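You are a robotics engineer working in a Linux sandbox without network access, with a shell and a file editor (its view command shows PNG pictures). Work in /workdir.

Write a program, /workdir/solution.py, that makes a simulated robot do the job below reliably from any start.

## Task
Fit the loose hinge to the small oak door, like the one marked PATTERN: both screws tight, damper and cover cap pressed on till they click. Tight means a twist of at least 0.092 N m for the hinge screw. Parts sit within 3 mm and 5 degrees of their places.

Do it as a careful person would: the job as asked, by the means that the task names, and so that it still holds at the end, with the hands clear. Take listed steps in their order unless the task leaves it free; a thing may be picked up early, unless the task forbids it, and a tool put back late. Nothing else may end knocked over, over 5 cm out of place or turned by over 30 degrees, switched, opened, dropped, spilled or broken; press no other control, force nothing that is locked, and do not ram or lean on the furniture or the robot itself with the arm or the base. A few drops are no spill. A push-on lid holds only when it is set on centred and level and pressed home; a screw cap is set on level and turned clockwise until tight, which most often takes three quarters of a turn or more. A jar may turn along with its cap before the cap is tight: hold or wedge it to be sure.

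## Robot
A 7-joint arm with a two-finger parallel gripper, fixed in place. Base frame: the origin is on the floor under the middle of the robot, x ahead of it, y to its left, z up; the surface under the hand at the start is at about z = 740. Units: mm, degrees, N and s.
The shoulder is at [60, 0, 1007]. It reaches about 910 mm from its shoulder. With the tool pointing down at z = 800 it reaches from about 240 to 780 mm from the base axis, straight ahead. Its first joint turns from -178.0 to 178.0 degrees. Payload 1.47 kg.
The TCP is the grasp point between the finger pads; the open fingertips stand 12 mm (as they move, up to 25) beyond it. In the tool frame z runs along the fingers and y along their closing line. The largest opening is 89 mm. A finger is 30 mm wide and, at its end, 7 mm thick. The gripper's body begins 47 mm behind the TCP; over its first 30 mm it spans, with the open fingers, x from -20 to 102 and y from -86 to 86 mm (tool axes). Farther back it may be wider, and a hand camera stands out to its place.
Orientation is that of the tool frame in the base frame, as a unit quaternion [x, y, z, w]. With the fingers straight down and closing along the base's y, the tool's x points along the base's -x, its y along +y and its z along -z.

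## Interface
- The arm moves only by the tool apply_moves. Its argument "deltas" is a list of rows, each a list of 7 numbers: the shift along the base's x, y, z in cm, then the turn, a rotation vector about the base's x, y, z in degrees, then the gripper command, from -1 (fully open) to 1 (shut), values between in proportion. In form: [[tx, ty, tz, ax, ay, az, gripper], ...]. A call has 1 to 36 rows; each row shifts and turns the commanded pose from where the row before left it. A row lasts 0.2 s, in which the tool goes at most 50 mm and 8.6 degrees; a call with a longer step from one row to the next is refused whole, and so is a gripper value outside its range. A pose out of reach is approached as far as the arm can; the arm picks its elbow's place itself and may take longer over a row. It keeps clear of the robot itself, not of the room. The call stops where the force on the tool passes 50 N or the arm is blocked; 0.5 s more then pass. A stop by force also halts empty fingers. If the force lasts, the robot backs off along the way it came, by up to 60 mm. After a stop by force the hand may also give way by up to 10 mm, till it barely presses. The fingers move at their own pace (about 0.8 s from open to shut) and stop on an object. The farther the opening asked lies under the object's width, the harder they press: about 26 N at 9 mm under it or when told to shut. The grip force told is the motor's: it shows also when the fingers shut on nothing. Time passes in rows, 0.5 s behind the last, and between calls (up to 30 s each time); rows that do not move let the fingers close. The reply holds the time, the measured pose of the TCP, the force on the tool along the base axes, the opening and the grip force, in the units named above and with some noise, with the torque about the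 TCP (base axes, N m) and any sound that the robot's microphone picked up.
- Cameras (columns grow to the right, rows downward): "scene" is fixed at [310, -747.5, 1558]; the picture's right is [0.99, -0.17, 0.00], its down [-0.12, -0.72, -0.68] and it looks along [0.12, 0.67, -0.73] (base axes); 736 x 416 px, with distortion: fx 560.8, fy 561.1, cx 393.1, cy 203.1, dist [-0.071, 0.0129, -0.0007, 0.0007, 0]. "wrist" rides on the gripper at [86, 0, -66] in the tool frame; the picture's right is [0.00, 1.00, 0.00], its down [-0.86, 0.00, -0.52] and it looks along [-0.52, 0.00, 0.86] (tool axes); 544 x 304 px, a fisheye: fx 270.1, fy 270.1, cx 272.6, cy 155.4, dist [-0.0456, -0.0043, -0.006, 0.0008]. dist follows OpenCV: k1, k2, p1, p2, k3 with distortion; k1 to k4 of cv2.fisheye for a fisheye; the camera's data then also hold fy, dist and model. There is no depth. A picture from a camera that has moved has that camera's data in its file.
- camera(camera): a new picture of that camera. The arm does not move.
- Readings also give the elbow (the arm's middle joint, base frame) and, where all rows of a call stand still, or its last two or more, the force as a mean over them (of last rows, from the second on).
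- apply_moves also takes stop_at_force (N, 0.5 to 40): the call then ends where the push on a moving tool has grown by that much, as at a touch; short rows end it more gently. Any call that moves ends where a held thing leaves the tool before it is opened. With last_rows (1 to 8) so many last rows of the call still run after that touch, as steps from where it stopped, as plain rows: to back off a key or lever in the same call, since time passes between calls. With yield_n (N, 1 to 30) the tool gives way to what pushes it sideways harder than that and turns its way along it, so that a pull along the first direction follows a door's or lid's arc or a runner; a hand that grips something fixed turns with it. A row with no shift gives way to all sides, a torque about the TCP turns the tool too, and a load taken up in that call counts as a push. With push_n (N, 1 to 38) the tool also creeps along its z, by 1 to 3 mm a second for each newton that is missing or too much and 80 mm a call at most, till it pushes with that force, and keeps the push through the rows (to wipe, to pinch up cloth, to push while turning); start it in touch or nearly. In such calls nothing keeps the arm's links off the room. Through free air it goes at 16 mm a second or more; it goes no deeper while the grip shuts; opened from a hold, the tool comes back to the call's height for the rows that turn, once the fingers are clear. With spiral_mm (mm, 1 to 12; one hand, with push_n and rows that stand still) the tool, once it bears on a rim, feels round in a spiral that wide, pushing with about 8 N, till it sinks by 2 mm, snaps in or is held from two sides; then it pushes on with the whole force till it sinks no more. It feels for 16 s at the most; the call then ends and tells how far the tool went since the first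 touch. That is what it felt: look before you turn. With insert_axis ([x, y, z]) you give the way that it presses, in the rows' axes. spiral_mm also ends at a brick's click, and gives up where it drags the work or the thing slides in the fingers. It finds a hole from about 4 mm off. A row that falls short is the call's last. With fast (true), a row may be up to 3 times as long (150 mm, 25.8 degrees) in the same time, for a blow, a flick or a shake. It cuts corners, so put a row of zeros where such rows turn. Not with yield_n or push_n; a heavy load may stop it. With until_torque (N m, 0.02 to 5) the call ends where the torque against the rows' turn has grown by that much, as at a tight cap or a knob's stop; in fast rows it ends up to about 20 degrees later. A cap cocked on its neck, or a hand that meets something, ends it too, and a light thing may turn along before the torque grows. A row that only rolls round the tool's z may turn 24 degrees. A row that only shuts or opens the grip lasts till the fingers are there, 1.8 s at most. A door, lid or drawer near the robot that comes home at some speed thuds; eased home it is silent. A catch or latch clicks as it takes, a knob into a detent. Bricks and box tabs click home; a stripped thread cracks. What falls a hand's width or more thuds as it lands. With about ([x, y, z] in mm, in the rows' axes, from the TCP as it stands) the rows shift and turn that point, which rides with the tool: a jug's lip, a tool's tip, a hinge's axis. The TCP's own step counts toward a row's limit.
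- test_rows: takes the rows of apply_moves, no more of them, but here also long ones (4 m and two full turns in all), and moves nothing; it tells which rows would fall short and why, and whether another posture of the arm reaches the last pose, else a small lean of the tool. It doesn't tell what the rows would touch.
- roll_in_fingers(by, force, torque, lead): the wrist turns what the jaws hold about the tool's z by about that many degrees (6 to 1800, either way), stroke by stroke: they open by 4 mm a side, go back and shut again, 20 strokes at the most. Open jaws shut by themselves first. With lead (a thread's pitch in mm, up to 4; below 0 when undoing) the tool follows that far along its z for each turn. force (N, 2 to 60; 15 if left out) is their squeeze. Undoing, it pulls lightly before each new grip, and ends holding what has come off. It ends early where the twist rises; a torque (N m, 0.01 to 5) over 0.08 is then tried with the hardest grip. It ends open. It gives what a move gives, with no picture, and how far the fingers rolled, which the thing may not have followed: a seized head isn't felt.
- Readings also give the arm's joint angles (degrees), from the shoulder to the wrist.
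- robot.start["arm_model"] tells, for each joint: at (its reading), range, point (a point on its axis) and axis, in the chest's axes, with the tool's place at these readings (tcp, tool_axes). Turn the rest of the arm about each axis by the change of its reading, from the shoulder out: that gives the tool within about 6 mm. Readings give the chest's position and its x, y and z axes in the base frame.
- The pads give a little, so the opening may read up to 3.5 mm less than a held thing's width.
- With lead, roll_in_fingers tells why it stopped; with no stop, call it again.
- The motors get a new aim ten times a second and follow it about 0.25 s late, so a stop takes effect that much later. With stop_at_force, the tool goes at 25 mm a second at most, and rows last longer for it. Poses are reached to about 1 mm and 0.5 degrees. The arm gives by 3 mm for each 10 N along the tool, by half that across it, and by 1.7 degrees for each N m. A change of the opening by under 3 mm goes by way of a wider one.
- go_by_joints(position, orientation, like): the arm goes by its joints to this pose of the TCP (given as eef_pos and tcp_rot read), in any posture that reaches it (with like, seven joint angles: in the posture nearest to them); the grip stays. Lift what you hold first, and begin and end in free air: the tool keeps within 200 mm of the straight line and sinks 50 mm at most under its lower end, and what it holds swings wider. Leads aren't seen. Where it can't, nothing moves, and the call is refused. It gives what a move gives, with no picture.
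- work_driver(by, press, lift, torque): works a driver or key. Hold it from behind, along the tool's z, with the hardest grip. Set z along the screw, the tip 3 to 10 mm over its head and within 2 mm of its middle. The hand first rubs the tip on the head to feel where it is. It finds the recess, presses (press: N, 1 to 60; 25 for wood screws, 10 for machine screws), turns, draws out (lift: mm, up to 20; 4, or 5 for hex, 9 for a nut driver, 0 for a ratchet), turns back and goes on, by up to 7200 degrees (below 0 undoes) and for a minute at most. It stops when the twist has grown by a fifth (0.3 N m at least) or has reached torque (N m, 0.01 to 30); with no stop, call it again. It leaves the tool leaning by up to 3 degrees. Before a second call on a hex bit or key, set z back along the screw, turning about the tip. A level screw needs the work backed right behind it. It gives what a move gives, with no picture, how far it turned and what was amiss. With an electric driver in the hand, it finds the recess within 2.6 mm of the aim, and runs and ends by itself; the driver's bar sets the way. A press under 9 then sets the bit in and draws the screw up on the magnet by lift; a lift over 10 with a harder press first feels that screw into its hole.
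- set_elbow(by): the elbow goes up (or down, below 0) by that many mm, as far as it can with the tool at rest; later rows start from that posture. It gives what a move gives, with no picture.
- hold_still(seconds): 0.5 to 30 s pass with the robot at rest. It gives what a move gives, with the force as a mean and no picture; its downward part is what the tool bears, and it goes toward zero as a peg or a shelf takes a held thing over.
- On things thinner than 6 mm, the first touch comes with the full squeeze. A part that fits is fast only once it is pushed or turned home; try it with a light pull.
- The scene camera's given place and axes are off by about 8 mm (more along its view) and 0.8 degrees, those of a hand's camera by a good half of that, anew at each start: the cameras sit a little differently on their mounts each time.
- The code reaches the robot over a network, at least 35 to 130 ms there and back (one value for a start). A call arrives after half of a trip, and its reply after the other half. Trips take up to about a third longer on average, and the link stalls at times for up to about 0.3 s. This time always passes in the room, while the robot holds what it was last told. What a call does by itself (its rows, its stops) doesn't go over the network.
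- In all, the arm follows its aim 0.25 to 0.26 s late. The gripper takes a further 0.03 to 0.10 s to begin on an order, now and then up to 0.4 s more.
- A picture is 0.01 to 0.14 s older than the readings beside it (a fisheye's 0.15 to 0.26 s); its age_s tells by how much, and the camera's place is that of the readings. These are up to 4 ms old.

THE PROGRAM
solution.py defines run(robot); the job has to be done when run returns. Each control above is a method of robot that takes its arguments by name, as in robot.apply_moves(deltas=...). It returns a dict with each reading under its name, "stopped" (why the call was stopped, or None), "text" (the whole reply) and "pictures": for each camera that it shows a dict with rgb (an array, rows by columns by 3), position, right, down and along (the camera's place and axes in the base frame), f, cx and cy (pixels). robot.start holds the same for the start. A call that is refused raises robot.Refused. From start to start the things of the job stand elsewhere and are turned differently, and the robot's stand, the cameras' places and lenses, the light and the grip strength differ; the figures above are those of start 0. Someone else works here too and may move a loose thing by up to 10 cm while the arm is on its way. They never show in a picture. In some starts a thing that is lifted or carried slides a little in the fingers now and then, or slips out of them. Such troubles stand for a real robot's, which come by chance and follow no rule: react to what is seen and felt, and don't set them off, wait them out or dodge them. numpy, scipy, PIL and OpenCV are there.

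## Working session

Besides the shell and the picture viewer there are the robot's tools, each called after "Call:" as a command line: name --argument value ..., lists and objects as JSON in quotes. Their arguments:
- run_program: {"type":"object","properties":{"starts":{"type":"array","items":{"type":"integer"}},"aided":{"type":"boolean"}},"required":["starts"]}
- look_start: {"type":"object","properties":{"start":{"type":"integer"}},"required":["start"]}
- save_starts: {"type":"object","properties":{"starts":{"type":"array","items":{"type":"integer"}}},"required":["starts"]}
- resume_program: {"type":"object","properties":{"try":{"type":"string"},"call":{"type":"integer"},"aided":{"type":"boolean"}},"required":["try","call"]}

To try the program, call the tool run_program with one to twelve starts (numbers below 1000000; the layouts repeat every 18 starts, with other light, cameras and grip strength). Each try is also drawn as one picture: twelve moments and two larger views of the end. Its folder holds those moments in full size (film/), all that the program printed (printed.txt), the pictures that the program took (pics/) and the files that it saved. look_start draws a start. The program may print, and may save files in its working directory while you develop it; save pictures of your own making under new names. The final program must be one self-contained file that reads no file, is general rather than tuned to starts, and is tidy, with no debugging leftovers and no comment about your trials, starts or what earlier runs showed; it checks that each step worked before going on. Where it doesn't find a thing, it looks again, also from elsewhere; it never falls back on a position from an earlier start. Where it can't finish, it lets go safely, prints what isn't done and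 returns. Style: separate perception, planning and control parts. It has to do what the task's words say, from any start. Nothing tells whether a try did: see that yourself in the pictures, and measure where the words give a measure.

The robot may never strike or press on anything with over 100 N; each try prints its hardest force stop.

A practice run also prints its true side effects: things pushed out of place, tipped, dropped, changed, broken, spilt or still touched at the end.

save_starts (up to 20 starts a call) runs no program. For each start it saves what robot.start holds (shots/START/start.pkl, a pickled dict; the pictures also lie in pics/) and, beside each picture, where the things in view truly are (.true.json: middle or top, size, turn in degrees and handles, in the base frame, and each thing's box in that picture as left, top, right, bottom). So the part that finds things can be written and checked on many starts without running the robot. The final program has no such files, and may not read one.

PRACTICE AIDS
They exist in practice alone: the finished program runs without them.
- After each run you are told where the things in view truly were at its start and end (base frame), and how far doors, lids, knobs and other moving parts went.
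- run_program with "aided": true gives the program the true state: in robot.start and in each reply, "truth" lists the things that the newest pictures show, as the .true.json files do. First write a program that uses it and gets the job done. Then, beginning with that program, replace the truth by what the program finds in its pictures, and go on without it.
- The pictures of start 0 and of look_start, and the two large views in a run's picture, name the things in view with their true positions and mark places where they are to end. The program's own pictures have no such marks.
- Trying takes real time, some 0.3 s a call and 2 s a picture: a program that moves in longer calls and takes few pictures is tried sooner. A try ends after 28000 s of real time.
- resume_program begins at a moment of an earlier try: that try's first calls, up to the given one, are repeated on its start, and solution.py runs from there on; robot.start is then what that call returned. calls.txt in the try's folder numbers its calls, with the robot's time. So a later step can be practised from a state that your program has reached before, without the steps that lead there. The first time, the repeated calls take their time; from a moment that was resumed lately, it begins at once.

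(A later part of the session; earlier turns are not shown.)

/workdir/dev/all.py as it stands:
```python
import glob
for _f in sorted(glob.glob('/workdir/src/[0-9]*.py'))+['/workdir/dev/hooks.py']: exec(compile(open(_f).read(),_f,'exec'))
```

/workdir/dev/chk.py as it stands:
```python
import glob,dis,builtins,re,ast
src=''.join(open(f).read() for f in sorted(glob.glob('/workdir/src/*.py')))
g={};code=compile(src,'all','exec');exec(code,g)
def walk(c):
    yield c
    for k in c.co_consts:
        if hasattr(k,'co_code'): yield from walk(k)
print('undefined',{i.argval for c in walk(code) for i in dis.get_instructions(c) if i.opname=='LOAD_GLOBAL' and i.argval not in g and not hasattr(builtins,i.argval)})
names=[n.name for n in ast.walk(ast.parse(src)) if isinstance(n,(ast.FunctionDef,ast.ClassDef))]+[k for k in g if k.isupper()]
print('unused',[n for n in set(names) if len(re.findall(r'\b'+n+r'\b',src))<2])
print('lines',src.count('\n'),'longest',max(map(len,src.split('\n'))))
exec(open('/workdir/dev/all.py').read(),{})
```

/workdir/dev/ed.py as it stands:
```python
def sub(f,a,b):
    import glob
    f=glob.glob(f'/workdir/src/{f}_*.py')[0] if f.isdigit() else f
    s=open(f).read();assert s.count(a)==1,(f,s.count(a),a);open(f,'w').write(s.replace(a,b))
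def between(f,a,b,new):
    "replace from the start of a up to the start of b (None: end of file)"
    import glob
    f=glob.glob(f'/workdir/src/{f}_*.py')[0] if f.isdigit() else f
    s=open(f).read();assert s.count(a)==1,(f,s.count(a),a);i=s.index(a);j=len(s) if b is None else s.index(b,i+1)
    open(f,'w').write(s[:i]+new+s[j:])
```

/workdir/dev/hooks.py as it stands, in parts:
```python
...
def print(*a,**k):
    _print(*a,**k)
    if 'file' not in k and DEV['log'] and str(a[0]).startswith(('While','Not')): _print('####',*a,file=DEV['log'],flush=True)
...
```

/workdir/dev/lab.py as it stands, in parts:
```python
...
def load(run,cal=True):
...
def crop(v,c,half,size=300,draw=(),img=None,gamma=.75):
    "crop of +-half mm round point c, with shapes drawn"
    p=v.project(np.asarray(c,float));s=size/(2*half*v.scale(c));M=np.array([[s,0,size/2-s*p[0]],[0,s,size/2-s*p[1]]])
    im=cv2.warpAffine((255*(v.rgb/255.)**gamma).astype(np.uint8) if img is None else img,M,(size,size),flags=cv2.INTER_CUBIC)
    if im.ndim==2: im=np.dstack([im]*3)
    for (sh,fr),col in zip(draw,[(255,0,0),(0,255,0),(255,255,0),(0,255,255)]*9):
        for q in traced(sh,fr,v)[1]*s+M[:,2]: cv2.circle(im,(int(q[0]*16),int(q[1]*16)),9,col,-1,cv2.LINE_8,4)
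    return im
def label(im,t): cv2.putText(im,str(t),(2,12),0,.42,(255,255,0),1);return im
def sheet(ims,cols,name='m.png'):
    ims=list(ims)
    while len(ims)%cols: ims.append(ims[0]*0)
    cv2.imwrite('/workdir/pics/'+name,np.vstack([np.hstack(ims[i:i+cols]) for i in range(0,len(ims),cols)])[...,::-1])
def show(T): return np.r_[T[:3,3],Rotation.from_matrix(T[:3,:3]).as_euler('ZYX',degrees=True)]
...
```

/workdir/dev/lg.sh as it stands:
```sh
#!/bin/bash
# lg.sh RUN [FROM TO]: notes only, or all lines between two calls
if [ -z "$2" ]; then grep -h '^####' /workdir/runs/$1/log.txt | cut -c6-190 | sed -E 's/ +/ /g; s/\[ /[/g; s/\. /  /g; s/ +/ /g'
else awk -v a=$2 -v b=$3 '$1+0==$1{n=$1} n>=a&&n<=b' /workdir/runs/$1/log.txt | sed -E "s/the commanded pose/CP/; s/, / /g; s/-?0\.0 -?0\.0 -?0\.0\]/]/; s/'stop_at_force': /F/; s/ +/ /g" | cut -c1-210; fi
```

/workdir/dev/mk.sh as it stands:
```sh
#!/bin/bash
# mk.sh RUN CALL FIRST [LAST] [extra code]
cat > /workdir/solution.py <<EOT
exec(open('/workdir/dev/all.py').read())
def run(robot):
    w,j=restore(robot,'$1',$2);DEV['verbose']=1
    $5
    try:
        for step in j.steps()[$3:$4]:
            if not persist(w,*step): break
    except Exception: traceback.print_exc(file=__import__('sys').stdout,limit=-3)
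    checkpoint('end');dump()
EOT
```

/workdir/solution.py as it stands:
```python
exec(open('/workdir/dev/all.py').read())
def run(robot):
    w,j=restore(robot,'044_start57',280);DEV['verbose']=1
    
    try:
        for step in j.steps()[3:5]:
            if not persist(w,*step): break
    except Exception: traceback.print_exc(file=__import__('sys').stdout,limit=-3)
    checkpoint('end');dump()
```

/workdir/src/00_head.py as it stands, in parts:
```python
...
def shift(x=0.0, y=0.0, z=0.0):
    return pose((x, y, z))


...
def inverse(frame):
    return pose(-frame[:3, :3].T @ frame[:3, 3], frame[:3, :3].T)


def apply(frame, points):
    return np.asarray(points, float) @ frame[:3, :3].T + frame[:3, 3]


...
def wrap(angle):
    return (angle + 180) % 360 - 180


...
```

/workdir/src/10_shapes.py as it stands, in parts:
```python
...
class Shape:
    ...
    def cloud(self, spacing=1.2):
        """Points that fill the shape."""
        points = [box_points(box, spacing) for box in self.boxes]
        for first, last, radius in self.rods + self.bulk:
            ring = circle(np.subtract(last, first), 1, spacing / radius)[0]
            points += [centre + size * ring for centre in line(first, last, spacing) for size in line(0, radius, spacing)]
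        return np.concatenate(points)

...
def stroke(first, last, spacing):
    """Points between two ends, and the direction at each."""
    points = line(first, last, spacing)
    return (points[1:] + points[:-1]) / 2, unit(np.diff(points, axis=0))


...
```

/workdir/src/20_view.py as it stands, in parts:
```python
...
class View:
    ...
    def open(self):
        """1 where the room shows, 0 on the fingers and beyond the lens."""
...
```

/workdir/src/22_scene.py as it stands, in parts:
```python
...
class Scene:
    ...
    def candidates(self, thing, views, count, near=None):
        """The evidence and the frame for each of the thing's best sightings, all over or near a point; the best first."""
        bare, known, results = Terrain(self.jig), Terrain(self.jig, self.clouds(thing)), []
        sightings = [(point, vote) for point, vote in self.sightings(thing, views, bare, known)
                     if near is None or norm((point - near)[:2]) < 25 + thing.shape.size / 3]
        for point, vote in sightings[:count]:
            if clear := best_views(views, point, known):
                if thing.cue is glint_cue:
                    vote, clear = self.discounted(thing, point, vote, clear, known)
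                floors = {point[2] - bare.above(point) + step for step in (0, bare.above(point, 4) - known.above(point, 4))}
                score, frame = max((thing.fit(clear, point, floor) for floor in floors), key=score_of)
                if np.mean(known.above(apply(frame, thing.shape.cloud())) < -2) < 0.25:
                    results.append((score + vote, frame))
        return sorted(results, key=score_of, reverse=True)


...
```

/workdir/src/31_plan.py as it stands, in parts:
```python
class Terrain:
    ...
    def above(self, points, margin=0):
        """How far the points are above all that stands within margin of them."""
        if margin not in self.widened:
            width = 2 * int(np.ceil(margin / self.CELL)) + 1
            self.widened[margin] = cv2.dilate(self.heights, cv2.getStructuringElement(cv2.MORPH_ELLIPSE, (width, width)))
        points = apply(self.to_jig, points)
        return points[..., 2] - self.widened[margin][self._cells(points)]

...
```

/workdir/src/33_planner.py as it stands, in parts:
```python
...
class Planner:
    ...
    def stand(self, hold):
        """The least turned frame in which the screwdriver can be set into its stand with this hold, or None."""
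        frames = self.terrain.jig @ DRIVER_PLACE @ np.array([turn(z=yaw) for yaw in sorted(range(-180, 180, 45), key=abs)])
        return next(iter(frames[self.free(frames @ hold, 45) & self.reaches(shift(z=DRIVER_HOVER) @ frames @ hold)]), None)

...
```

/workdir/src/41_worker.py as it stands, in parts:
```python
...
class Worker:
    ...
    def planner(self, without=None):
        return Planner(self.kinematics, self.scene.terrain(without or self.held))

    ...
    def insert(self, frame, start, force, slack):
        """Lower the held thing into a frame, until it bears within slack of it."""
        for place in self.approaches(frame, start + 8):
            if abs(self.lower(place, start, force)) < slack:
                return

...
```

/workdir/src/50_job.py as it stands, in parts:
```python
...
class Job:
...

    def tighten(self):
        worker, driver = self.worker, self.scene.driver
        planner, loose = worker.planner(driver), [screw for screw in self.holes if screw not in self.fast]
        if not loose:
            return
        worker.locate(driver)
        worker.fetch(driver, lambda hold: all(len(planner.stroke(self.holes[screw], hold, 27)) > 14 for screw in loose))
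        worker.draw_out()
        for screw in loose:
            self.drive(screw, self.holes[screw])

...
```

```bash
cd /workdir && python3 - <<'E'
import sys;sys.path.insert(0,'dev')
from ed import *
sub('22','''                if np.mean(known.above(apply(frame, thing.shape.cloud())) < -2) < 0.25:
''','''                heights = known.above(apply(frame, thing.shape.cloud()))
                if heights.min() < 6 and np.mean(heights < -2) < 0.25:
''')
sub('50','''    def tighten(self):
        worker, driver''','''    def tighten(self):
        def suits(hold):
            """Room for the strokes, and reach to put the screwdriver back even after it has slid down in the fingers."""
            return (all(len(planner.stroke(self.holes[screw], hold, 27)) > 14 for screw in loose)
                    and planner.stand(shift(z=20) @ hold) is not None)

        worker, driver''')
sub('50','''lambda hold: all(len(planner.stroke(self.holes[screw], hold, 27)) > 14 for screw in loose))''','suits)')
E
python3 dev/chk.py; dev/lg.sh 044_start64 | sed -n 1,60p; ls runs/044_start64 runs/047_start64; cat runs/047_start64/solution.py
```

```text
undefined set()
unused []
lines 1872 longest 134
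[46] == seat the hinge clock 77.2 real 174
[55] examine hinge at [-202 125 11.] 1.88 [57.1 -14.5 0.5] mid [-201.9 124.8 10.2] true [-202.1 124.5 11 ] yaw -33 tilt 14
[55] grip hinge (array([-42., 0., 31., 0., 0., -0.]), 18, 16, 0)
[60] shows hinge True 1.26 mid [-201.9 124.8 10.2] true [-202.1 124.5 11 ] yaw -33 tilt 14
[66] shows hinge True 0.98 mid [-35.5 0.3 59 ] true [-35.1 0.6 60 ] yaw -90 tilt 0
[68] lower hinge -0.6 [-0.05 0.23] 
[82] examine hinge at [-36 0 36.] 1.86 [-0.2 -0 0.4] mid [-35.1 -0.2 36.3] true [-36.1 0.6 36 ] yaw -90 tilt 0
[83] == set the first screw clock 129.6 real 231
[92] examine screw at [-160 19 8.] 1.86 [0 0 0.] mid [-160.3 19 8.3] true [-159.1 20.5 8 ] yaw -116 tilt 0
[92] grip screw (array([5.2, -3 , 18.5, -30 , 0 , -0 ]), 9, 12, -10)
[96] shows screw True 0.50 mid [-160.3 19 8.3] true [-159.1 20.5 8 ] yaw -116 tilt 0
[103] shows screw True 0.30 mid [6.3 23.5 52.1] true [5.9 23.6 53 ] yaw 10 tilt 3
[105] lower screw 0.5 [-0.28 -0.15] 
[108] bites True
[111] finger pitch 0 stroke 135
[126] proud 3.9
[133] proud 1.7
[133] == set the second screw clock 262.5 real 316
[147] examine screw at [83 -143 8.] 2.14 [6 0 0.] mid [82.5 -142.2 8.3] true [83 -141.4 8 ] yaw -38 tilt 0
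[147] grip screw None
[147] grip screw None
[147] grip screw None
[147] grip screw (array([10.3, -0.3, 13 , -36 , 0 , -12 ]), 9, 6, 71)
[153] shows screw True 0.64 mid [82.5 -142.2 8.3] true [83 -141.4 8 ] yaw -38 tilt 0
[161] lower screw -0.0 [0.19 0.06] 
[174] examine screw at [104 -122 8.] 1.94 [3 0 0.] mid [102.9 -122.5 8.3] true [104 -121.4 8 ] yaw -10 tilt 0
[174] grip screw (array([5.2, -3 , 18.5, -30 , 0 , -0 ]), 9, 12, -10)
[180] shows screw True 0.73 mid [102.9 -122.5 8.3] true [104 -121.4 8 ] yaw -10 tilt 0
While trying to set the second screw: it slipped out of the fingers.
[197] examine screw at [6 -24 38.] none true [6.9 -23.4 39 ] yaw 20 tilt 0
[209] cands screw 0.71 [-39 242 16.] 0.56 [-61 333 4.] 0.39 [257 415 4.]
[220] examine screw at [-39 242 16.] none true [5.9 24.6 30 ] yaw -88 tilt 0
[229] examine screw at [-61 333 4.] none true [5.9 24.6 30 ] yaw -88 tilt 0
[259] cands screw 1.03 [-0 160 34.] 0.55 [53 229 34.] 0.40 [466 413 4.]
[269] examine screw at [-0 160 34.] none true [5.9 24.6 30 ] yaw -88 tilt 0
[280] examine screw at [53 229 34.] none true [5.9 24.6 30 ] yaw -88 tilt 0
[289] examine screw at [466 413 4.] none true [5.9 24.6 30 ] yaw -88 tilt 0
[319] cands screw 0.79 [9 153 34.] 0.76 [-4 194 34.]
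[331] examine screw at [9 153 34.] none true [5.9 24.6 30 ] yaw -88 tilt 0
[342] examine screw at [-4 194 34.] none true [5.9 24.6 30 ] yaw -88 tilt 0
While trying to set the second screw: the screw was not found.
[353] examine screw at [6 -24 38.] none true [6.9 -23.4 39 ] yaw 20 tilt 0
[365] cands screw 1.77 [-129 383 4.]
[376] examine screw at [-129 383 4.] none true [5.9 24.6 30 ] yaw -88 tilt 0
[407] cands screw 0.46 [466 -107 4.] 0.46 [10 -271 4.] 0.29 [186 -350 4.]
[416] examine screw at [466 -107 4.] none true [6.9 -23.4 39 ] yaw 20 tilt 0
[429] examine screw at [10 -271 4.] 1.05 [0 0 180.] mid [25.5 -267.7 8.3] true [6.9 -23.4 39 ] yaw 20 tilt 0
[441] examine screw at [186 -350 4.] none true [6.9 -23.4 39 ] yaw 20 tilt 0
[472] cands screw 0.55 [20 -276 4.] 0.36 [41 -83 4.]
[485] examine screw at [21 -276 4.] 1.17 [-170 80 0.] mid [28.1 -265.8 3.9] true [6.9 -23.4 39 ] yaw 20 tilt 0
[500] examine screw at [41 -83 4.] none true [6.9 -23.4 39 ] yaw 20 tilt 0
[500] grip screw None
[500] grip screw None
[500] grip screw (array([-23 , 0 , -12.7, 180 , 80 , -0 ]), 9, 12, 42)
[506] shows screw False 0.10 mid [28.1 -265.8 3.9] true [6.9 -23.4 39 ] yaw 20 tilt 0
[518] examine screw at [28 -266 4.] 1.08 [6 0 0.] mid [24.8 -270.8 8.3] true [6.9 -23.4 39 ] yaw 20 tilt 0
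[534] cands screw 0.76 [26 -268 4.]
[544] examine screw at [25 -268 4.] 0.99 [0 0 0.] mid [26.3 -270.3 8.3] true [6.9 -23.4 39 ] yaw 20 tilt 0
[575] cands screw 0.58 [35 -83 4.] 0.30 [-259 421 4.]
[589] examine screw at [35 -83 4.] none true [6.9 -23.4 39 ] yaw 20 tilt 0
runs/044_start64:
cal.pkl
calls.txt
film
film.png
log.txt
pics
pics.pkl
printed.txt
solution.py
state_133.pkl
state_46.pkl
state_4748.pkl
state_83.pkl

runs/047_start64:
cal.pkl
calls.txt
film
film.png
log.txt
pics
pics.pkl
printed.txt
solution.py
state_165.pkl
state_237.pkl
state_304.pkl
state_341.pkl
state_625.pkl
state_660.pkl
state_692.pkl
state_755.pkl
state_789.pkl
state_827.pkl
state_864.pkl
state_901.pkl
state_936.pkl
state_973.pkl
exec(open('/workdir/dev/e_drop.py').read())
def run(robot): drops(robot,'044_start64',133,1)
```

```bash
cd /workdir && dev/lg.sh 044_start64 180 192; cat runs/049_start59/solution.py; cat runs/048_start62/solution.py
```

```text
181 332.5 apply 8 [0.0 0.0 -32.0 ] {F6} -> [108.0 -125.4 34.0] hd -27 F [-0.4 0.0 0.3] Mz -0.02 gap 21.1 q [-27 54 0 69 0 58 1] 
182 333.6 apply 1 [0.0 0.0 0.0 ] -> [108.0 -125.4 33.9] hd -27 F [0.03 -0.01 -0.09] Mz 0.0 gap 9.2 q [-27 53 0 69 0 58 1] 
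183 334.8 apply 3 [0.0 0.0 12.0 ] -> [107.5 -124.8 45.4] hd -27 F [-0.3 1.0 0.3] Mz -0.03 gap 9.2 q [-27 52 0 69 0 59 1] 
184 338.9 apply 17 [-96.5 100.6 32.4 0.0 0.0 20.2] -> [11.5 -24.6 77.6] hd -7 F [-0.1 0.2 -0.3] Mz 0.0 gap 0.0 q [-25 25 4 110 -3 45 -13] 
#### While trying to set the second screw: it slipped out of the fingers.
185 339.9 apply 3 [0.0 0.0 0.0 ] -> [11.4 -24.5 77.9] hd -7 F [0.16 -0.07 0.38] Mz 0.01 gap 0.0 q [-25 25 4 110 -3 46 -13] ['stopped in row 2: the held thing left the tool; CP is now the measured one']
186 340.9 apply 1 [0.0 0.0 0.0 ] -> [11.4 -24.5 77.9] hd -7 F [0.08 -0.02 -0.29] Mz 0.0 gap 8.0 q [-25 25 4 110 -3 46 -13] 
187 341.8 apply 2 [0.0 0.0 15.0 ] -> [11.4 -24.7 93.5] hd -7 F [-0.2 -0.3 0.1] Mz 0.01 gap 8.0 q [-25 23 4 109 -2 48 -13] 
188 343.0 go_by 1 [0 0 0 0 0 0] -> [26.6 10.0 152.1] hd 22 F [0.3 0.1 -0.4] Mz 0.03 gap 8.0 q [-13 16 -1 111 -14 50 -26] 
189 344.6 apply 1 [0.0 0.0 0.0 ] -> [26.1 9.8 152.2] hd 22 F [0.09 -0.06 0.03] Mz 0.0 gap 88.6 q [-13 16 -1 111 -14 50 -26] 
190 345.3 apply 1 [0.0 0.0 0.0 ] -> [26.1 9.8 152.2] hd 22 F [0.0 -0.13 -0.08] Mz -0.02 gap 88.6 q [-13 16 -1 111 -14 50 -26] 
192 347.4 go_by 1 [0 0 0 0 0 0] -> [33.2 -47.4 153.5] hd -60 F [0.1 0.9 -0.7] Mz 0.03 gap 88.6 q [-21 29 -1 88 -1 70 38] 
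exec(open('/workdir/dev/e_drop.py').read())
def run(robot): drops(robot,'044_start59',135,1,12)
exec(open('/workdir/dev/e_drop.py').read())
def run(robot): drops(robot,'044_start62',81,0,12)
```

```bash
cd /workdir && dev/mk.sh 044_start64 133 2 "" "w.arm.aim=w.arm.tool;w.arm.opening=8;w.scene.screws[1].frame=w.scene.jig@shift(6,-24,45);DEV['call']=187" && cat solution.py
```

```text
exec(open('/workdir/dev/all.py').read())
def run(robot):
    w,j=restore(robot,'044_start64',133);DEV['verbose']=1
    w.arm.aim=w.arm.tool;w.arm.opening=8;w.scene.screws[1].frame=w.scene.jig@shift(6,-24,45);DEV['call']=187
    try:
        for step in j.steps()[2:]:
            if not persist(w,*step): break
    except Exception: traceback.print_exc(file=__import__('sys').stdout,limit=-3)
    checkpoint('end');dump()
```

Call:
resume_program --try "044_start64" --call 187 --aided true

```text
start 64: the program ran to its end; ended at 990 s after 323 calls; force stops 0; side effects: none; picture: runs/051_start64/film.png
truly, at the start (base frame, mm): loose cup hinge middle [352.0, -51.0, 751.0], turned -33.0 degrees; hinge screw middle [395.0, -155.0, 748.0], turned -116.0 degrees; hinge screw middle [637.0, -317.0, 748.0], turned -38.0 degrees; clip-on damper middle [417.0, 163.0, 750.0], turned -32.0 degrees; hinge cover cap middle [486.0, 184.0, 746.0], turned -177.0 degrees
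truly, at the end (base frame, mm): loose cup hinge middle [518.0, -174.0, 776.0], turned -91.0 degrees; hinge screw middle [560.0, -151.0, 768.0], turned -96.0 degrees; hinge screw middle [561.0, -199.0, 768.0], turned -73.0 degrees; clip-on damper middle [532.0, -175.0, 795.0], turned -91.0 degrees; hinge cover cap middle [485.0, -174.0, 791.0], turned -91.0 degrees; orange cross screwdriver middle [591.0, -306.0, 833.0], turned 0.0 degrees; yellow plug middle [562.0, -391.0, 746.0], turned -176.0 degrees; red plug middle [563.0, -450.0, 746.0], turned -135.0 degrees; red link lead middle [505.0, -562.0, 743.0]
] examine screwdriver at [  36. -130.   95.] 1.59 [21.1  0.7  1.9] mid [  36.9 -131.6   93. ] true [  37.  -130.4   93. ] yaw 0 tilt 2
[370] == measure the fixed hinge clock 778.9 real 298
[379] examine hinge at [-35.  -0.  36.] 1.83 [-0.8  0.  -0.2] mid [-35.    0.5  36.3] true [-36.1   1.6  36. ] yaw -91 tilt 0
[380] == press the damper on clock 790.6 real 307
[389] examine damper at [-138.  337.   10.] 1.49 [58.  0.  0.] mid [-137.7  337.7   10.1] true [-137.2  338.5   10. ] yaw -32 tilt 0
[389] grip damper (array([ 0.,  0., 28.,  0.,  0., -0.]), 24, 16, 0)
[393] shows damper True 0.89 mid [-137.7  337.7   10.1] true [-137.2  338.5   10. ] yaw -32 tilt 0
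While trying to press the damper on: it slipped out of the fingers.
[410] examine damper at [-118.  141.    5.] 1.48 [164.9   0.  -90. ] mid [-128.6  125.2   11.9] true [-128.1  125.5   12. ] yaw -125 tilt 90
[410] grip damper None
[410] grip damper (array([  8. , -19.2,  28.6,  90. , -55. ,   0. ]), 44, 7, 42)
[415] shows damper True 0.96 mid [-128.6  125.2   11.9] true [-128.1  125.5   12. ] yaw -125 tilt 90
While trying to press the damper on: it slipped out of the fingers.
[432] examine damper at [-161.  -97.    5.] none true [-178.1   19.5   10. ] yaw 68 tilt 0
[444] cands damper 1.55 [-179.   19.   10.] 0.55 [-18. 251.  22.] 0.46 [-32. 274.  10.]
[453] examine damper at [-179.   19.   10.] 1.59 [157.7   0.    0. ] mid [-178.8   18.5   10.1] true [-178.1   19.5   10. ] yaw 68 tilt 0
[453] grip damper (array([  0.,   0.,  28., 180.,   0.,   0.]), 24, 16, 0)
[457] shows damper True 0.75 mid [-178.8   18.5   10.1] true [-178.1   19.5   10. ] yaw 68 tilt 0
[463] shows damper True 0.68 mid [-23.    1.4  79.1] true [-23.1   1.6  79. ] yaw -91 tilt 0
[465] lower damper 0.1 [-0.16  0.72] snap
[474] shows damper True 0.74 mid [-22.3   0.4  54.2] true [-22.1   0.6  55. ] yaw -91 tilt 0
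[475] == press the cover cap on clock 938.0 real 400
[484] examine cover cap at [-68. 359.   6.] 1.53 [-87.9   0.    0. ] mid [-67.7 359.3   6.1] true [-68.2 359.5   6. ] yaw -177 tilt 0
[484] grip cover cap (array([  0.,   0.,  27., 180.,   0.,   0.]), 24, 16, 0)
[490] shows cover cap True 0.58 mid [-67.7 359.3   6.1] true [-68.2 359.5   6. ] yaw -177 tilt 0
[498] shows cover cap True 0.54 mid [-68.8  -0.4  74.8] true [-68.1  -0.5  75. ] yaw -90 tilt 1
[500] lower cover cap -0.4 [-0.18  0.64] snap
[509] shows cover cap True 0.76 mid [-69.3   1.1  50.2] true [-69.1   1.5  51. ] yaw -91 tilt 0
[510] == end clock 989.6 real 435
```

```bash
cd /workdir && cp dev/main.py solution.py
```

```text
(no output)
```

Call:
run_program --starts '[67,68,69,70,71,72,73,75,76,77,78,79]' --aided true

```text
start 67: the program ran to its end; ended at 1104 s after 608 calls; force stops 0; side effects: none; picture: runs/052_start67/film.png
truly, at the start (base frame, mm): loose cup hinge middle [631.0, 17.0, 755.0], turned -38.0 degrees; clip-on damper middle [529.0, -11.0, 750.0], turned 73.0 degrees; hinge cover cap middle [417.0, -149.0, 746.0], turned -116.0 degrees
truly, at the end (base frame, mm): loose cup hinge middle [568.0, -325.0, 776.0], turned -90.0 degrees; clip-on damper middle [582.0, -325.0, 795.0], turned -90.0 degrees; hinge cover cap middle [535.0, -325.0, 791.0], turned 89.0 degrees
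While trying to seat the hinge: it slipped out of the fingers.
While trying to set the second screw: the screw has slid too far in the fingers.
While trying to set the second screw: the screw has slid too far in the fingers.
While trying to tighten the screws: the screwdriver slid back into its stand.
The hinge is fitted.

start 68: the program ran to its end; ended at 918 s after 484 calls; force stops 0; side effects: none; picture: runs/052_start68/film.png
truly, at the start (base frame, mm): loose cup hinge middle [546.0, -471.0, 755.0], turned 169.0 degrees; hinge screw middle [159.0, -527.0, 748.0], turned -144.0 degrees; hinge screw middle [18.0, -559.0, 748.0], turned 167.0 degrees; clip-on damper middle [270.0, -419.0, 750.0], turned 9.0 degrees; hinge cover cap middle [200.0, -356.0, 746.0], turned -88.0 degrees
truly, at the end (base frame, mm): loose cup hinge middle [208.0, -596.0, 776.0], turned -135.0 degrees; hinge screw middle [254.0, -609.0, 768.0], turned 53.0 degrees; hinge screw middle [221.0, -643.0, 768.0], turned -53.0 degrees; clip-on damper middle [217.0, -606.0, 795.0], turned -135.0 degrees; hinge cover cap middle [184.0, -572.0, 791.0], turned 45.0 degrees
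While trying to set the second screw: the screw is no longer where it was.
The hinge is fitted.

start 69: the program ran to its end; ended at 808 s after 408 calls; force stops 0; side effects: none; picture: runs/052_start69/film.png
truly, at the start (base frame, mm): loose cup hinge middle [703.0, 130.0, 751.0], turned -116.0 degrees; hinge screw middle [603.0, -425.0, 748.0], turned 60.0 degrees; hinge screw middle [465.0, -314.0, 748.0], turned -111.0 degrees; clip-on damper middle [441.0, -60.0, 750.0], turned 106.0 degrees; hinge cover cap middle [660.0, 6.0, 746.0], turned 137.0 degrees
truly, at the end (base frame, mm): loose cup hinge middle [666.0, -288.0, 776.0], turned -45.0 degrees; hinge screw middle [714.0, -275.0, 768.0], turned 72.0 degrees; hinge screw middle [680.0, -241.0, 768.0], turned -43.0 degrees; clip-on damper middle [676.0, -278.0, 795.0], turned -45.0 degrees; hinge cover cap middle [642.0, -311.0, 791.0], turned -45.0 degrees
The hinge is fitted.

start 70: the program ran to its end; ended at 828 s after 398 calls; force stops 0; side effects: none; picture: runs/052_start70/film.png
truly, at the start (base frame, mm): loose cup hinge middle [404.0, 147.0, 751.0], turned -64.0 degrees; hinge screw middle [416.0, -209.0, 748.0], turned 72.0 degrees; hinge screw middle [746.0, -62.0, 748.0], turned -86.0 degrees; clip-on damper middle [517.0, 302.0, 750.0], turned 180.0 degrees; hinge cover cap middle [698.0, 357.0, 746.0], turned -85.0 degrees; orange cross screwdriver middle [589.0, -155.0, 833.0], turned 0.0 degrees; yellow plug middle [562.0, -241.0, 746.0], turned -176.0 degrees; red plug middle [563.0, -300.0, 746.0], turned -135.0 degrees; red link lead middle [505.0, -412.0, 743.0]; red plug middle [566.0, -524.0, 746.0], turned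 143.0 degrees
truly, at the end (base frame, mm): loose cup hinge middle [518.0, -25.0, 776.0], turned -90.0 degrees; clip-on damper middle [532.0, -25.0, 795.0], turned -91.0 degrees; hinge cover cap middle [485.0, -24.0, 791.0], turned 90.0 degrees; orange cross screwdriver middle [589.0, -154.0, 833.0], turned 0.0 degrees; yellow plug middle [562.0, -241.0, 746.0], turned -176.0 degrees; red plug middle [563.0, -300.0, 746.0], turned -135.0 degrees; red link lead middle [505.0, -412.0, 743.0]; red plug middle [566.0, -524.0, 746.0], turned 143.0 degrees
The hinge is fitted.

start 71: the program ran to its end; ended at 791 s after 384 calls; force stops 0; side effects: none; picture: runs/052_start71/film.png
truly, at the start (base frame, mm): loose cup hinge middle [794.0, 131.0, 751.0], turned 122.0 degrees; hinge screw middle [435.0, -378.0, 748.0], turned -118.0 degrees; hinge screw middle [462.0, -380.0, 748.0], turned 162.0 degrees; clip-on damper middle [465.0, 101.0, 750.0], turned -150.0 degrees; hinge cover cap middle [509.0, 207.0, 746.0], turned -30.0 degrees; orange cross screwdriver middle [589.0, -305.0, 833.0], turned 0.0 degrees
truly, at the end (base frame, mm): loose cup hinge middle [518.0, -174.0, 776.0], turned -92.0 degrees; clip-on damper middle [531.0, -174.0, 795.0], turned -92.0 degrees; hinge cover cap middle [484.0, -173.0, 791.0], turned -91.0 degrees; orange cross screwdriver middle [590.0, -305.0, 833.0], turned 1.0 degrees
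The hinge is fitted.

start 72: the program ran to its end; ended at 894 s after 482 calls; force stops 0; side effects: none; picture: runs/052_start72/film.png
truly, at the start (base frame, mm): loose cup hinge middle [778.0, 46.0, 752.0], turned 144.0 degrees; hinge screw middle [442.0, -249.0, 748.0], turned -101.0 degrees; hinge screw middle [452.0, -327.0, 748.0], turned 121.0 degrees; clip-on damper middle [378.0, -204.0, 750.0], turned 170.0 degrees; hinge cover cap middle [430.0, -141.0, 746.0], turned 5.0 degrees; orange cross screwdriver middle [639.0, -455.0, 833.0], turned 0.0 degrees
truly, at the end (base frame, mm): loose cup hinge middle [568.0, -324.0, 776.0], turned -92.0 degrees; hinge screw middle [610.0, -349.0, 768.0], turned 86.0 degrees; clip-on damper middle [582.0, -324.0, 795.0], turned -92.0 degrees; hinge cover cap middle [535.0, -322.0, 791.0], turned -91.0 degrees; orange cross screwdriver middle [641.0, -454.0, 833.0], turned 0.0 degrees
While trying to set the first screw: the screw is no longer where it was.
The hinge is fitted.

start 73: the program ran to its end; ended at 903 s after 470 calls; force stops 0; side effects: none; picture: runs/052_start73/film.png
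truly, at the start (base frame, mm): loose cup hinge middle [502.0, 500.0, 762.0], turned -85.0 degrees; hinge screw middle [696.0, 10.0, 748.0], turned -110.0 degrees; clip-on damper middle [523.0, 163.0, 750.0], turned 126.0 degrees; hinge cover cap middle [412.0, 383.0, 746.0], turned -48.0 degrees; orange cross screwdriver middle [809.0, 165.0, 833.0], turned 45.0 degrees
truly, at the end (base frame, mm): loose cup hinge middle [666.0, 208.0, 776.0], turned -47.0 degrees; hinge screw middle [714.0, 220.0, 768.0], turned -103.0 degrees; clip-on damper middle [676.0, 218.0, 795.0], turned -47.0 degrees; hinge cover cap middle [642.0, 185.0, 791.0], turned -47.0 degrees; orange cross screwdriver middle [809.0, 166.0, 833.0], turned 45.0 degrees
While trying to seat the hinge: it slipped out of the fingers.
While trying to press the damper on: it slipped out of the fingers.
The hinge is fitted.

start 75: the program ran to its end; ended at 907 s after 401 calls; force stops 0; side effects: none; picture: runs/052_start75/film.png
truly, at the start (base frame, mm): loose cup hinge middle [435.0, 267.0, 751.0], turned -104.0 degrees; clip-on damper middle [266.0, 617.0, 750.0], turned -149.0 degrees; hinge cover cap middle [566.0, 266.0, 746.0], turned 137.0 degrees
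truly, at the end (base frame, mm): loose cup hinge middle [674.0, 368.0, 776.0], turned -2.0 degrees; clip-on damper middle [674.0, 382.0, 795.0], turned -2.0 degrees; hinge cover cap middle [673.0, 335.0, 791.0], turned -2.0 degrees
The hinge is fitted.

start 76: the program ran to its end; ended at 862 s after 453 calls; force stops 0; side effects: none; picture: runs/052_start76/film.png
truly, at the start (base frame, mm): loose cup hinge middle [569.0, -128.0, 754.0], turned -9.0 degrees; hinge screw middle [480.0, -367.0, 748.0], turned 34.0 degrees; hinge screw middle [455.0, -589.0, 748.0], turned -38.0 degrees; clip-on damper middle [471.0, -433.0, 750.0], turned 8.0 degrees; hinge cover cap middle [473.0, -306.0, 746.0], turned -176.0 degrees; orange cross screwdriver middle [639.0, -505.0, 833.0], turned 0.0 degrees
truly, at the end (base frame, mm): loose cup hinge middle [568.0, -373.0, 776.0], turned -92.0 degrees; hinge screw middle [610.0, -351.0, 768.0], turned 33.0 degrees; hinge screw middle [610.0, -399.0, 768.0], turned -61.0 degrees; clip-on damper middle [582.0, -374.0, 795.0], turned -92.0 degrees; hinge cover cap middle [535.0, -372.0, 791.0], turned 88.0 degrees; orange cross screwdriver middle [640.0, -504.0, 833.0], turned 0.0 degrees
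While trying to seat the hinge: the fingers did not get down to the hinge.
While trying to seat the hinge: the fingers did not get hold of the hinge.
The hinge is fitted.

start 77: the program ran to its end; ended at 827 s after 427 calls; force stops 0; side effects: none; picture: runs/052_start77/film.png
truly, at the start (base frame, mm): loose cup hinge middle [382.0, 490.0, 754.0], turned 46.0 degrees; hinge screw middle [693.0, 41.0, 748.0], turned 160.0 degrees; hinge screw middle [696.0, 85.0, 748.0], turned -101.0 degrees; clip-on damper middle [531.0, 180.0, 750.0], turned 17.0 degrees; hinge cover cap middle [428.0, 266.0, 746.0], turned -159.0 degrees
truly, at the end (base frame, mm): loose cup hinge middle [596.0, 279.0, 776.0], turned -46.0 degrees; hinge screw middle [609.0, 325.0, 768.0], turned 156.0 degrees; hinge screw middle [643.0, 291.0, 768.0], turned -138.0 degrees; clip-on damper middle [605.0, 288.0, 795.0], turned -46.0 degrees; hinge cover cap middle [572.0, 255.0, 791.0], turned 134.0 degrees
The hinge is fitted.

start 78: the program ran to its end; ended at 725 s after 363 calls; force stops 0; side effects: none; picture: runs/052_start78/film.png
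truly, at the start (base frame, mm): loose cup hinge middle [364.0, 334.0, 751.0], turned -46.0 degrees; hinge screw middle [406.0, 136.0, 748.0], turned 110.0 degrees; hinge screw middle [610.0, 38.0, 748.0], turned -116.0 degrees; clip-on damper middle [475.0, 643.0, 750.0], turned -69.0 degrees; hinge cover cap middle [311.0, 441.0, 746.0], turned 155.0 degrees
truly, at the end (base frame, mm): loose cup hinge middle [518.0, 276.0, 776.0], turned -91.0 degrees; clip-on damper middle [532.0, 276.0, 795.0], turned -91.0 degrees; hinge cover cap middle [485.0, 277.0, 791.0], turned 88.0 degrees
The hinge is fitted.

start 79: the program ran to its end; ended at 1662 s after 971 calls; force stops 0; side effects: none; picture: runs/052_start79/film.png
truly, at the start (base frame, mm): loose cup hinge middle [761.0, 188.0, 751.0], turned 45.0 degrees; hinge screw middle [431.0, -199.0, 748.0], turned 139.0 degrees; hinge screw middle [695.0, -244.0, 748.0], turned -177.0 degrees; clip-on damper middle [449.0, -65.0, 750.0], turned -143.0 degrees; hinge cover cap middle [524.0, 159.0, 746.0], turned -131.0 degrees; orange cross screwdriver middle [589.0, -255.0, 833.0], turned 0.0 degrees; yellow plug middle [562.0, -341.0, 746.0], turned -176.0 degrees; red plug middle [563.0, -400.0, 746.0], turned -135.0 degrees; red link lead middle [505.0, -512.0, 743.0]
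truly, at the end (base frame, mm): loose cup hinge middle [518.0, -124.0, 776.0], turned -91.0 degrees; hinge screw middle [561.0, -149.0, 768.0], turned 67.0 degrees; clip-on damper middle [532.0, -125.0, 795.0], turned -91.0 degrees; hinge cover cap middle [485.0, -124.0, 791.0], turned 90.0 degrees; orange cross screwdriver middle [591.0, -255.0, 833.0], turned 0.0 degrees; yellow plug middle [562.0, -341.0, 746.0], turned -176.0 degrees; red plug middle [563.0, -400.0, 746.0], turned -135.0 degrees; red link lead middle [505.0, -512.0, 743.0]
While trying to set the second screw: it slipped out of the fingers.
While trying to press the damper on: it slipped out of the fingers.
While trying to press the cover cap on: it slipped out of the fingers.
While trying to press the cover cap on: it slipped out of the fingers.
The hinge is fitted.
```

```bash
cd /workdir && cat dev/lab.py && cat > dev/verify.py <<'E'
import sys,glob,pickle
exec(open('/workdir/dev/all.py').read())
for r in sorted(glob.glob('/workdir/runs/'+sys.argv[1])):
    pics=pickle.load(open(r+'/pics.pkl','rb'));J=pickle.load(open(r+'/cal.pkl','rb'))[0];out={}
    for p in pics:
        for t in p['truth'] or []:
            c=apply(inverse(J),t['centre']).round(1)
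            n=t['name']+(('+' if c[1]>0 else '-') if t['name']=='hinge screw' else '')
            if t['name']=='hinge screw' and abs(c[0]-6)>5: continue
            out[n]=(c.tolist(),t['tilt'])
    print(r.split('/')[-1],*[(k[-7:],*out[k]) for k in ('loose cup hinge','hinge screw+','hinge screw-','clip-on damper','hinge cover cap','orange cross screwdriver') if k in out])
E
python3 dev/verify.py '052_*'
```

```text
import glob,pickle,time,sys,os
for f in sorted(glob.glob('/workdir/src/[0-8]*.py')): exec(compile(open(f).read(),f,'exec'))
np.set_printoptions(precision=2,suppress=True,linewidth=200)
RUN={int(d.split('start')[1]):d for d in sorted(glob.glob('/workdir/runs/01[789]_*'))}
def load(run,cal=True):
    run=RUN.get(run,run);V=[];jig=None;mount=CAMERA_MOUNT
    tint=None
    if cal: jig,mount,*tint=pickle.load(open(run+'/cal.pkl','rb'))
    cam=Camera();cam.mount=mount
    for p in pickle.load(open(run+'/pics.pkl','rb')):
        if p['model']!='fisheye': continue
        v=View(p,cam,p['read']['eef_pos'],p['read']['finger_gap']);v.tag=p.get('tag');v.truth=p.get('truth');v.p=p;V.append(v)
    if tint: cam.tint=tint[0]
    elif cal and len(V)>10: cam.tint=table_tint(V,jig)
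    return V,jig
def crop(v,c,half,size=300,draw=(),img=None,gamma=.75):
    "crop of +-half mm round point c, with shapes drawn"
    p=v.project(np.asarray(c,float));s=size/(2*half*v.scale(c));M=np.array([[s,0,size/2-s*p[0]],[0,s,size/2-s*p[1]]])
    im=cv2.warpAffine((255*(v.rgb/255.)**gamma).astype(np.uint8) if img is None else img,M,(size,size),flags=cv2.INTER_CUBIC)
    if im.ndim==2: im=np.dstack([im]*3)
    for (sh,fr),col in zip(draw,[(255,0,0),(0,255,0),(255,255,0),(0,255,255)]*9):
        for q in traced(sh,fr,v)[1]*s+M[:,2]: cv2.circle(im,(int(q[0]*16),int(q[1]*16)),9,col,-1,cv2.LINE_8,4)
    return im
def label(im,t): cv2.putText(im,str(t),(2,12),0,.42,(255,255,0),1);return im
def sheet(ims,cols,name='m.png'):
    ims=list(ims)
    while len(ims)%cols: ims.append(ims[0]*0)
    cv2.imwrite('/workdir/pics/'+name,np.vstack([np.hstack(ims[i:i+cols]) for i in range(0,len(ims),cols)])[...,::-1])
def show(T): return np.r_[T[:3,3],Rotation.from_matrix(T[:3,:3]).as_euler('ZYX',degrees=True)]
def groups(V):
    "close-up triples with the truth of their thing"
    V=[v for v in V if v.tag not in('survey','hole','driver')];out=[]
    for v in V:
        ts=[t for t in v.truth if t['name']==v.tag]
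        if not ts: continue
        t=min(ts,key=lambda t:norm(v.project(t['centre'])-v.centre))
        if norm(v.project(t['centre'])-v.centre)>60: continue
        if out and out[-1][0]['centre']==t['centre']: out[-1][1].append(v)
        else: out.append((t,[v]))
    return [o for o in out if len(o[1])>1]
def refine_shape(shape,cases,free,reach=1.5,prior=2.,mount=False):
    "cases: (frame, views). Returns the shape's parameter changes with their sigmas."
    nb,nr,nd=len(shape.boxes),len(shape.rings),len(shape.rods);n=6*nb+4*nr+7*nd;H=np.eye(n)/prior**2;g=np.zeros(n)
    for frame,views in cases:
        A=[];Bm=[];E=[];Wt=[]
        for v in views:
            P,N,off,w=match_edges(shape,frame,v,reach)
            if not len(P): continue
            f=lambda Q,fr=frame:(v.project(apply(fr,Q))*N).sum(1)
            e=f(P)-off;d=np.stack([(f(P+.01*a)-f(P))/.01 for a in np.eye(3)],1);J=np.zeros((len(P),n));used=np.zeros(len(P),bool)
            for k,r in enumerate(shape.rings):
                on=(abs(norm(P-r[:3])-r[3])<1e-6)&(abs(P[:,2]-r[2])<1e-6);o=6*nb+4*k;used|=on
                J[on,o:o+3]=d[on];J[on,o+3]=(d*unit(P-r[:3])).sum(1)[on]
            for k,b in enumerate(shape.boxes):
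                b=np.reshape(b,(3,2));on=abs(P[:,:,None]-b)<1e-6;ok=(on.any(2).sum(1)==2)&((P>b[:,0]-1e-6)&(P<b[:,1]+1e-6)).all(1)&~used;used|=ok
                J[ok,6*k:6*k+6]=(on*d[:,:,None]).reshape(-1,6)[ok]
            for k,(a,b,r) in enumerate(shape.rods):
                a=np.array(a,float);u=b-a;t=(P-a)@u/(u@u);q=P-a-t[:,None]*u;on=(abs(norm(q)-r)<1e-6)&(t>-1e-6)&(t<1+1e-6)&~used;o=6*nb+4*nr+7*k;used|=on
                J[on,o:o+7]=np.c_[d*(1-t[:,None]),d*t[:,None],(d*unit(q)).sum(1)][on]
            K=[(f(P,nudge(frame,.01*np.eye(6)[k],pose(apply(frame,shape.middle))))-f(P))/.01 for k in free]
            if mount: K+=[(f(P,v.frame@inverse(nudge(v.frame,.01*s))@frame)-f(P))/.01 for s in np.eye(6)]
            A.append(J);Bm.append(np.stack(K,1));E.append(e);Wt.append(w/(1+(e/(.7*reach))**2)/2)
        A,Bm,E,Wt=map(np.concatenate,(A,Bm,E,Wt));s=np.sqrt(Wt)[:,None];A=A*s;Bm=Bm*s;E=E*s[:,0]
        A=A-Bm@np.linalg.lstsq(Bm,A,rcond=None)[0];H+=A.T@A;g+=A.T@E
    x=-np.linalg.solve(H,g);sg=np.sqrt(1/np.diag(H));R=lambda a:tuple(np.round(a,1).tolist())
    new=Shape(shape.name,tuple(R(b+x[6*k:6*k+6]) for k,b in enumerate(shape.boxes)),tuple(R(r+x[6*nb+4*k:][:4]) for k,r in enumerate(shape.rings)),
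      tuple((R(a+y[:3]),R(b+y[3:6]),round(float(r+y[6]),1)) for k,(a,b,r) in enumerate(shape.rods) for y in [x[6*nb+4*nr+7*k:]]),spacing=shape.spacing)
    for k,b in enumerate(new.boxes): print(shape.boxes[k],b,sg[6*k:6*k+6])
    print(new.rings,new.rods)
    return new
def truths(V,key):
    out={}
    for v in V:
        for t in v.truth:
            if key in t['name']: out[tuple(t['centre'])]=t
    return list(out.values())Traceback (most recent call last):
  File "/workdir/dev/verify.py", line 10, in <module>
    out[n]=(c.tolist(),t['tilt'])
                       ~^^^^^^^^
KeyError: 'tilt'
```

```bash
cd /workdir && sed -i "s/t\['tilt'\])/t.get('tilt'))/" dev/verify.py && python3 dev/verify.py '052_*' | sed 's/, / /g; s/\.0//g' && cat > dev/t42.py <<'E'
import sys;sys.path.insert(0,'dev')
from lab import *
ims=[]
for r in ('69','70','71','76','77','75'):
    V,jig=load('runs/052_start'+r)
    v=V[-1];t=[t for t in v.truth if t['name']=='hinge cover cap'][0];print(t)
    ims.append(label(crop(v,t['centre'],40),'rel yaw %d'%wrap(t['yaw']-show(jig)[3]+90)))
sheet(ims,3)
E
python3 dev/t42.py
```

```text
052_start67 ('p hinge' [-36.2 0.2 35.8] 0) (' screw+' [6.8 24.3 27.8] 0) (' screw-' [6.8 -23.7 27.8] 0) (' damper' [-22.2 0.2 54.8] 0) ('ver cap' [-69.2 0.2 50.8] 0) ('wdriver' [34.9 -129.7 92.8] 0)
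052_start68 ('p hinge' [-35.9 0.5 36.1] 0) (' screw+' [5.9 23.8 28.1] 0) (' screw-' [6.6 -23.6 28.1] 0) (' damper' [-22.4 -0.2 55.1] 0) ('ver cap' [-69.8 0.5 51.1] 0) ('wdriver' [37 -130.3 93.1] 1)
052_start69 ('p hinge' [-37.1 1.1 36.3] 0) (' screw+' [6 24.5 28.3] 0) (' screw-' [6.1 -23.6 28.3] 0) (' damper' [-22.9 1.1 55.3] 0) ('ver cap' [-70.3 1.8 51.3] 0) ('wdriver' [36.6 -130.3 93.3] 2)
052_start70 ('p hinge' [-36.3 0.2 35.9] 0) (' screw+' [5.7 24.2 27.9] 0) (' screw-' [6.7 -23.8 27.9] 0) (' damper' [-22.3 0.2 54.9] 0) ('ver cap' [-69.3 1.2 50.9] 0) ('wdriver' [34.7 -128.8 92.9] 2)
052_start71 ('p hinge' [-35.9 1 35.8] 0) (' screw+' [6.1 24 27.8] 0) (' screw-' [6.1 -24 27.8] 0) (' damper' [-22.9 1 54.8] 0) ('ver cap' [-69.9 2 50.8] 0) ('wdriver' [36.1 -130 92.8] 0)
052_start72 ('p hinge' [-36.1 1.1 35.9] 0) (' screw+' [5.9 24.1 27.9] 0) (' screw-' [5.9 -23.9 27.9] 0) (' damper' [-22.1 1.1 54.9] 0) ('ver cap' [-69.1 3.1 50.9] 0) ('wdriver' [36.8 -129 92.9] 1)
052_start73 ('p hinge' [-36.6 1.3 35.9] 0) (' screw+' [5.8 23.9 27.9] 0) (' screw-' [5.9 -24.2 27.9] 0) (' damper' [-22.4 1.3 54.9] 0) ('ver cap' [-69.8 2 50.9] 0) ('wdriver' [34.9 -129.5 92.9] 1)
052_start75 ('p hinge' [-36.3 1.4 36.2] 0) (' screw+' [6.7 24.4 28.2] 0) (' screw-' [6.7 -23.6 28.2] 0) (' damper' [-22.3 1.4 55.2] 0) ('ver cap' [-69.3 2.4 51.2] 0) ('wdriver' [35.7 -127.6 93.2] 1)
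052_start76 ('p hinge' [-36.5 2.5 36] 0) (' screw+' [5.4 24.5 28] 0) (' screw-' [5.5 -23.5 28] 0) (' damper' [-22.5 1.5 55] 0) ('ver cap' [-69.5 3.5 51] 0) ('wdriver' [35.6 -128.5 93] 1)
052_start77 ('p hinge' [-35.7 1.4 35.7] 0) (' screw+' [6 24.8 27.7] 0) (' screw-' [6 -23.3 27.7] 0) (' damper' [-23 1.4 54.7] 0) ('ver cap' [-69.7 1.4 50.7] 0) ('wdriver' [37.1 -130.8 92.7] 2)
052_start78 ('p hinge' [-36.8 1.4 36] 0) (' screw+' [6.2 24.4 28] 0) (' screw-' [5.2 -23.6 28] 0) (' damper' [-22.8 1.4 55] 0) ('ver cap' [-69.8 2.4 51] 0) ('wdriver' [36.3 -129.6 93] 1)
052_start79 ('p hinge' [-36.3 1.5 35.9] 0) (' screw+' [6.6 24.5 27.9] 0) (' screw-' [6.7 -23.5 27.9] 0) (' damper' [-22.3 0.5 54.9] 0) ('ver cap' [-69.3 1.4 50.9] 0) ('wdriver' [36.8 -129.5 92.9] 1)
{'name': 'hinge cover cap', 'centre': [642.0, -311.0, 791.0], 'size': [24.0, 34.0, 13.0], 'yaw': -45.0, 'tilt': 0, 'foot_top_z': [784.0, 797.0]}
{'name': 'hinge cover cap', 'centre': [485.0, -24.0, 791.0], 'size': [24.0, 34.0, 13.0], 'yaw': 90.0, 'tilt': 0, 'foot_top_z': [784.0, 797.0]}
{'name': 'hinge cover cap', 'centre': [484.0, -173.0, 791.0], 'size': [24.0, 34.0, 13.0], 'yaw': -91.0, 'tilt': 0, 'foot_top_z': [784.0, 797.0]}
{'name': 'hinge cover cap', 'centre': [535.0, -372.0, 791.0], 'size': [24.0, 34.0, 13.0], 'yaw': 88.0, 'tilt': 0, 'foot_top_z': [784.0, 797.0]}
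{'name': 'hinge cover cap', 'centre': [572.0, 255.0, 791.0], 'size': [24.0, 34.0, 13.0], 'yaw': 134.0, 'tilt': 0, 'foot_top_z': [784.0, 797.0]}
{'name': 'hinge cover cap', 'centre': [673.0, 335.0, 791.0], 'size': [24.0, 34.0, 13.0], 'yaw': -2.0, 'tilt': 0, 'foot_top_z': [784.0, 797.0]}
```

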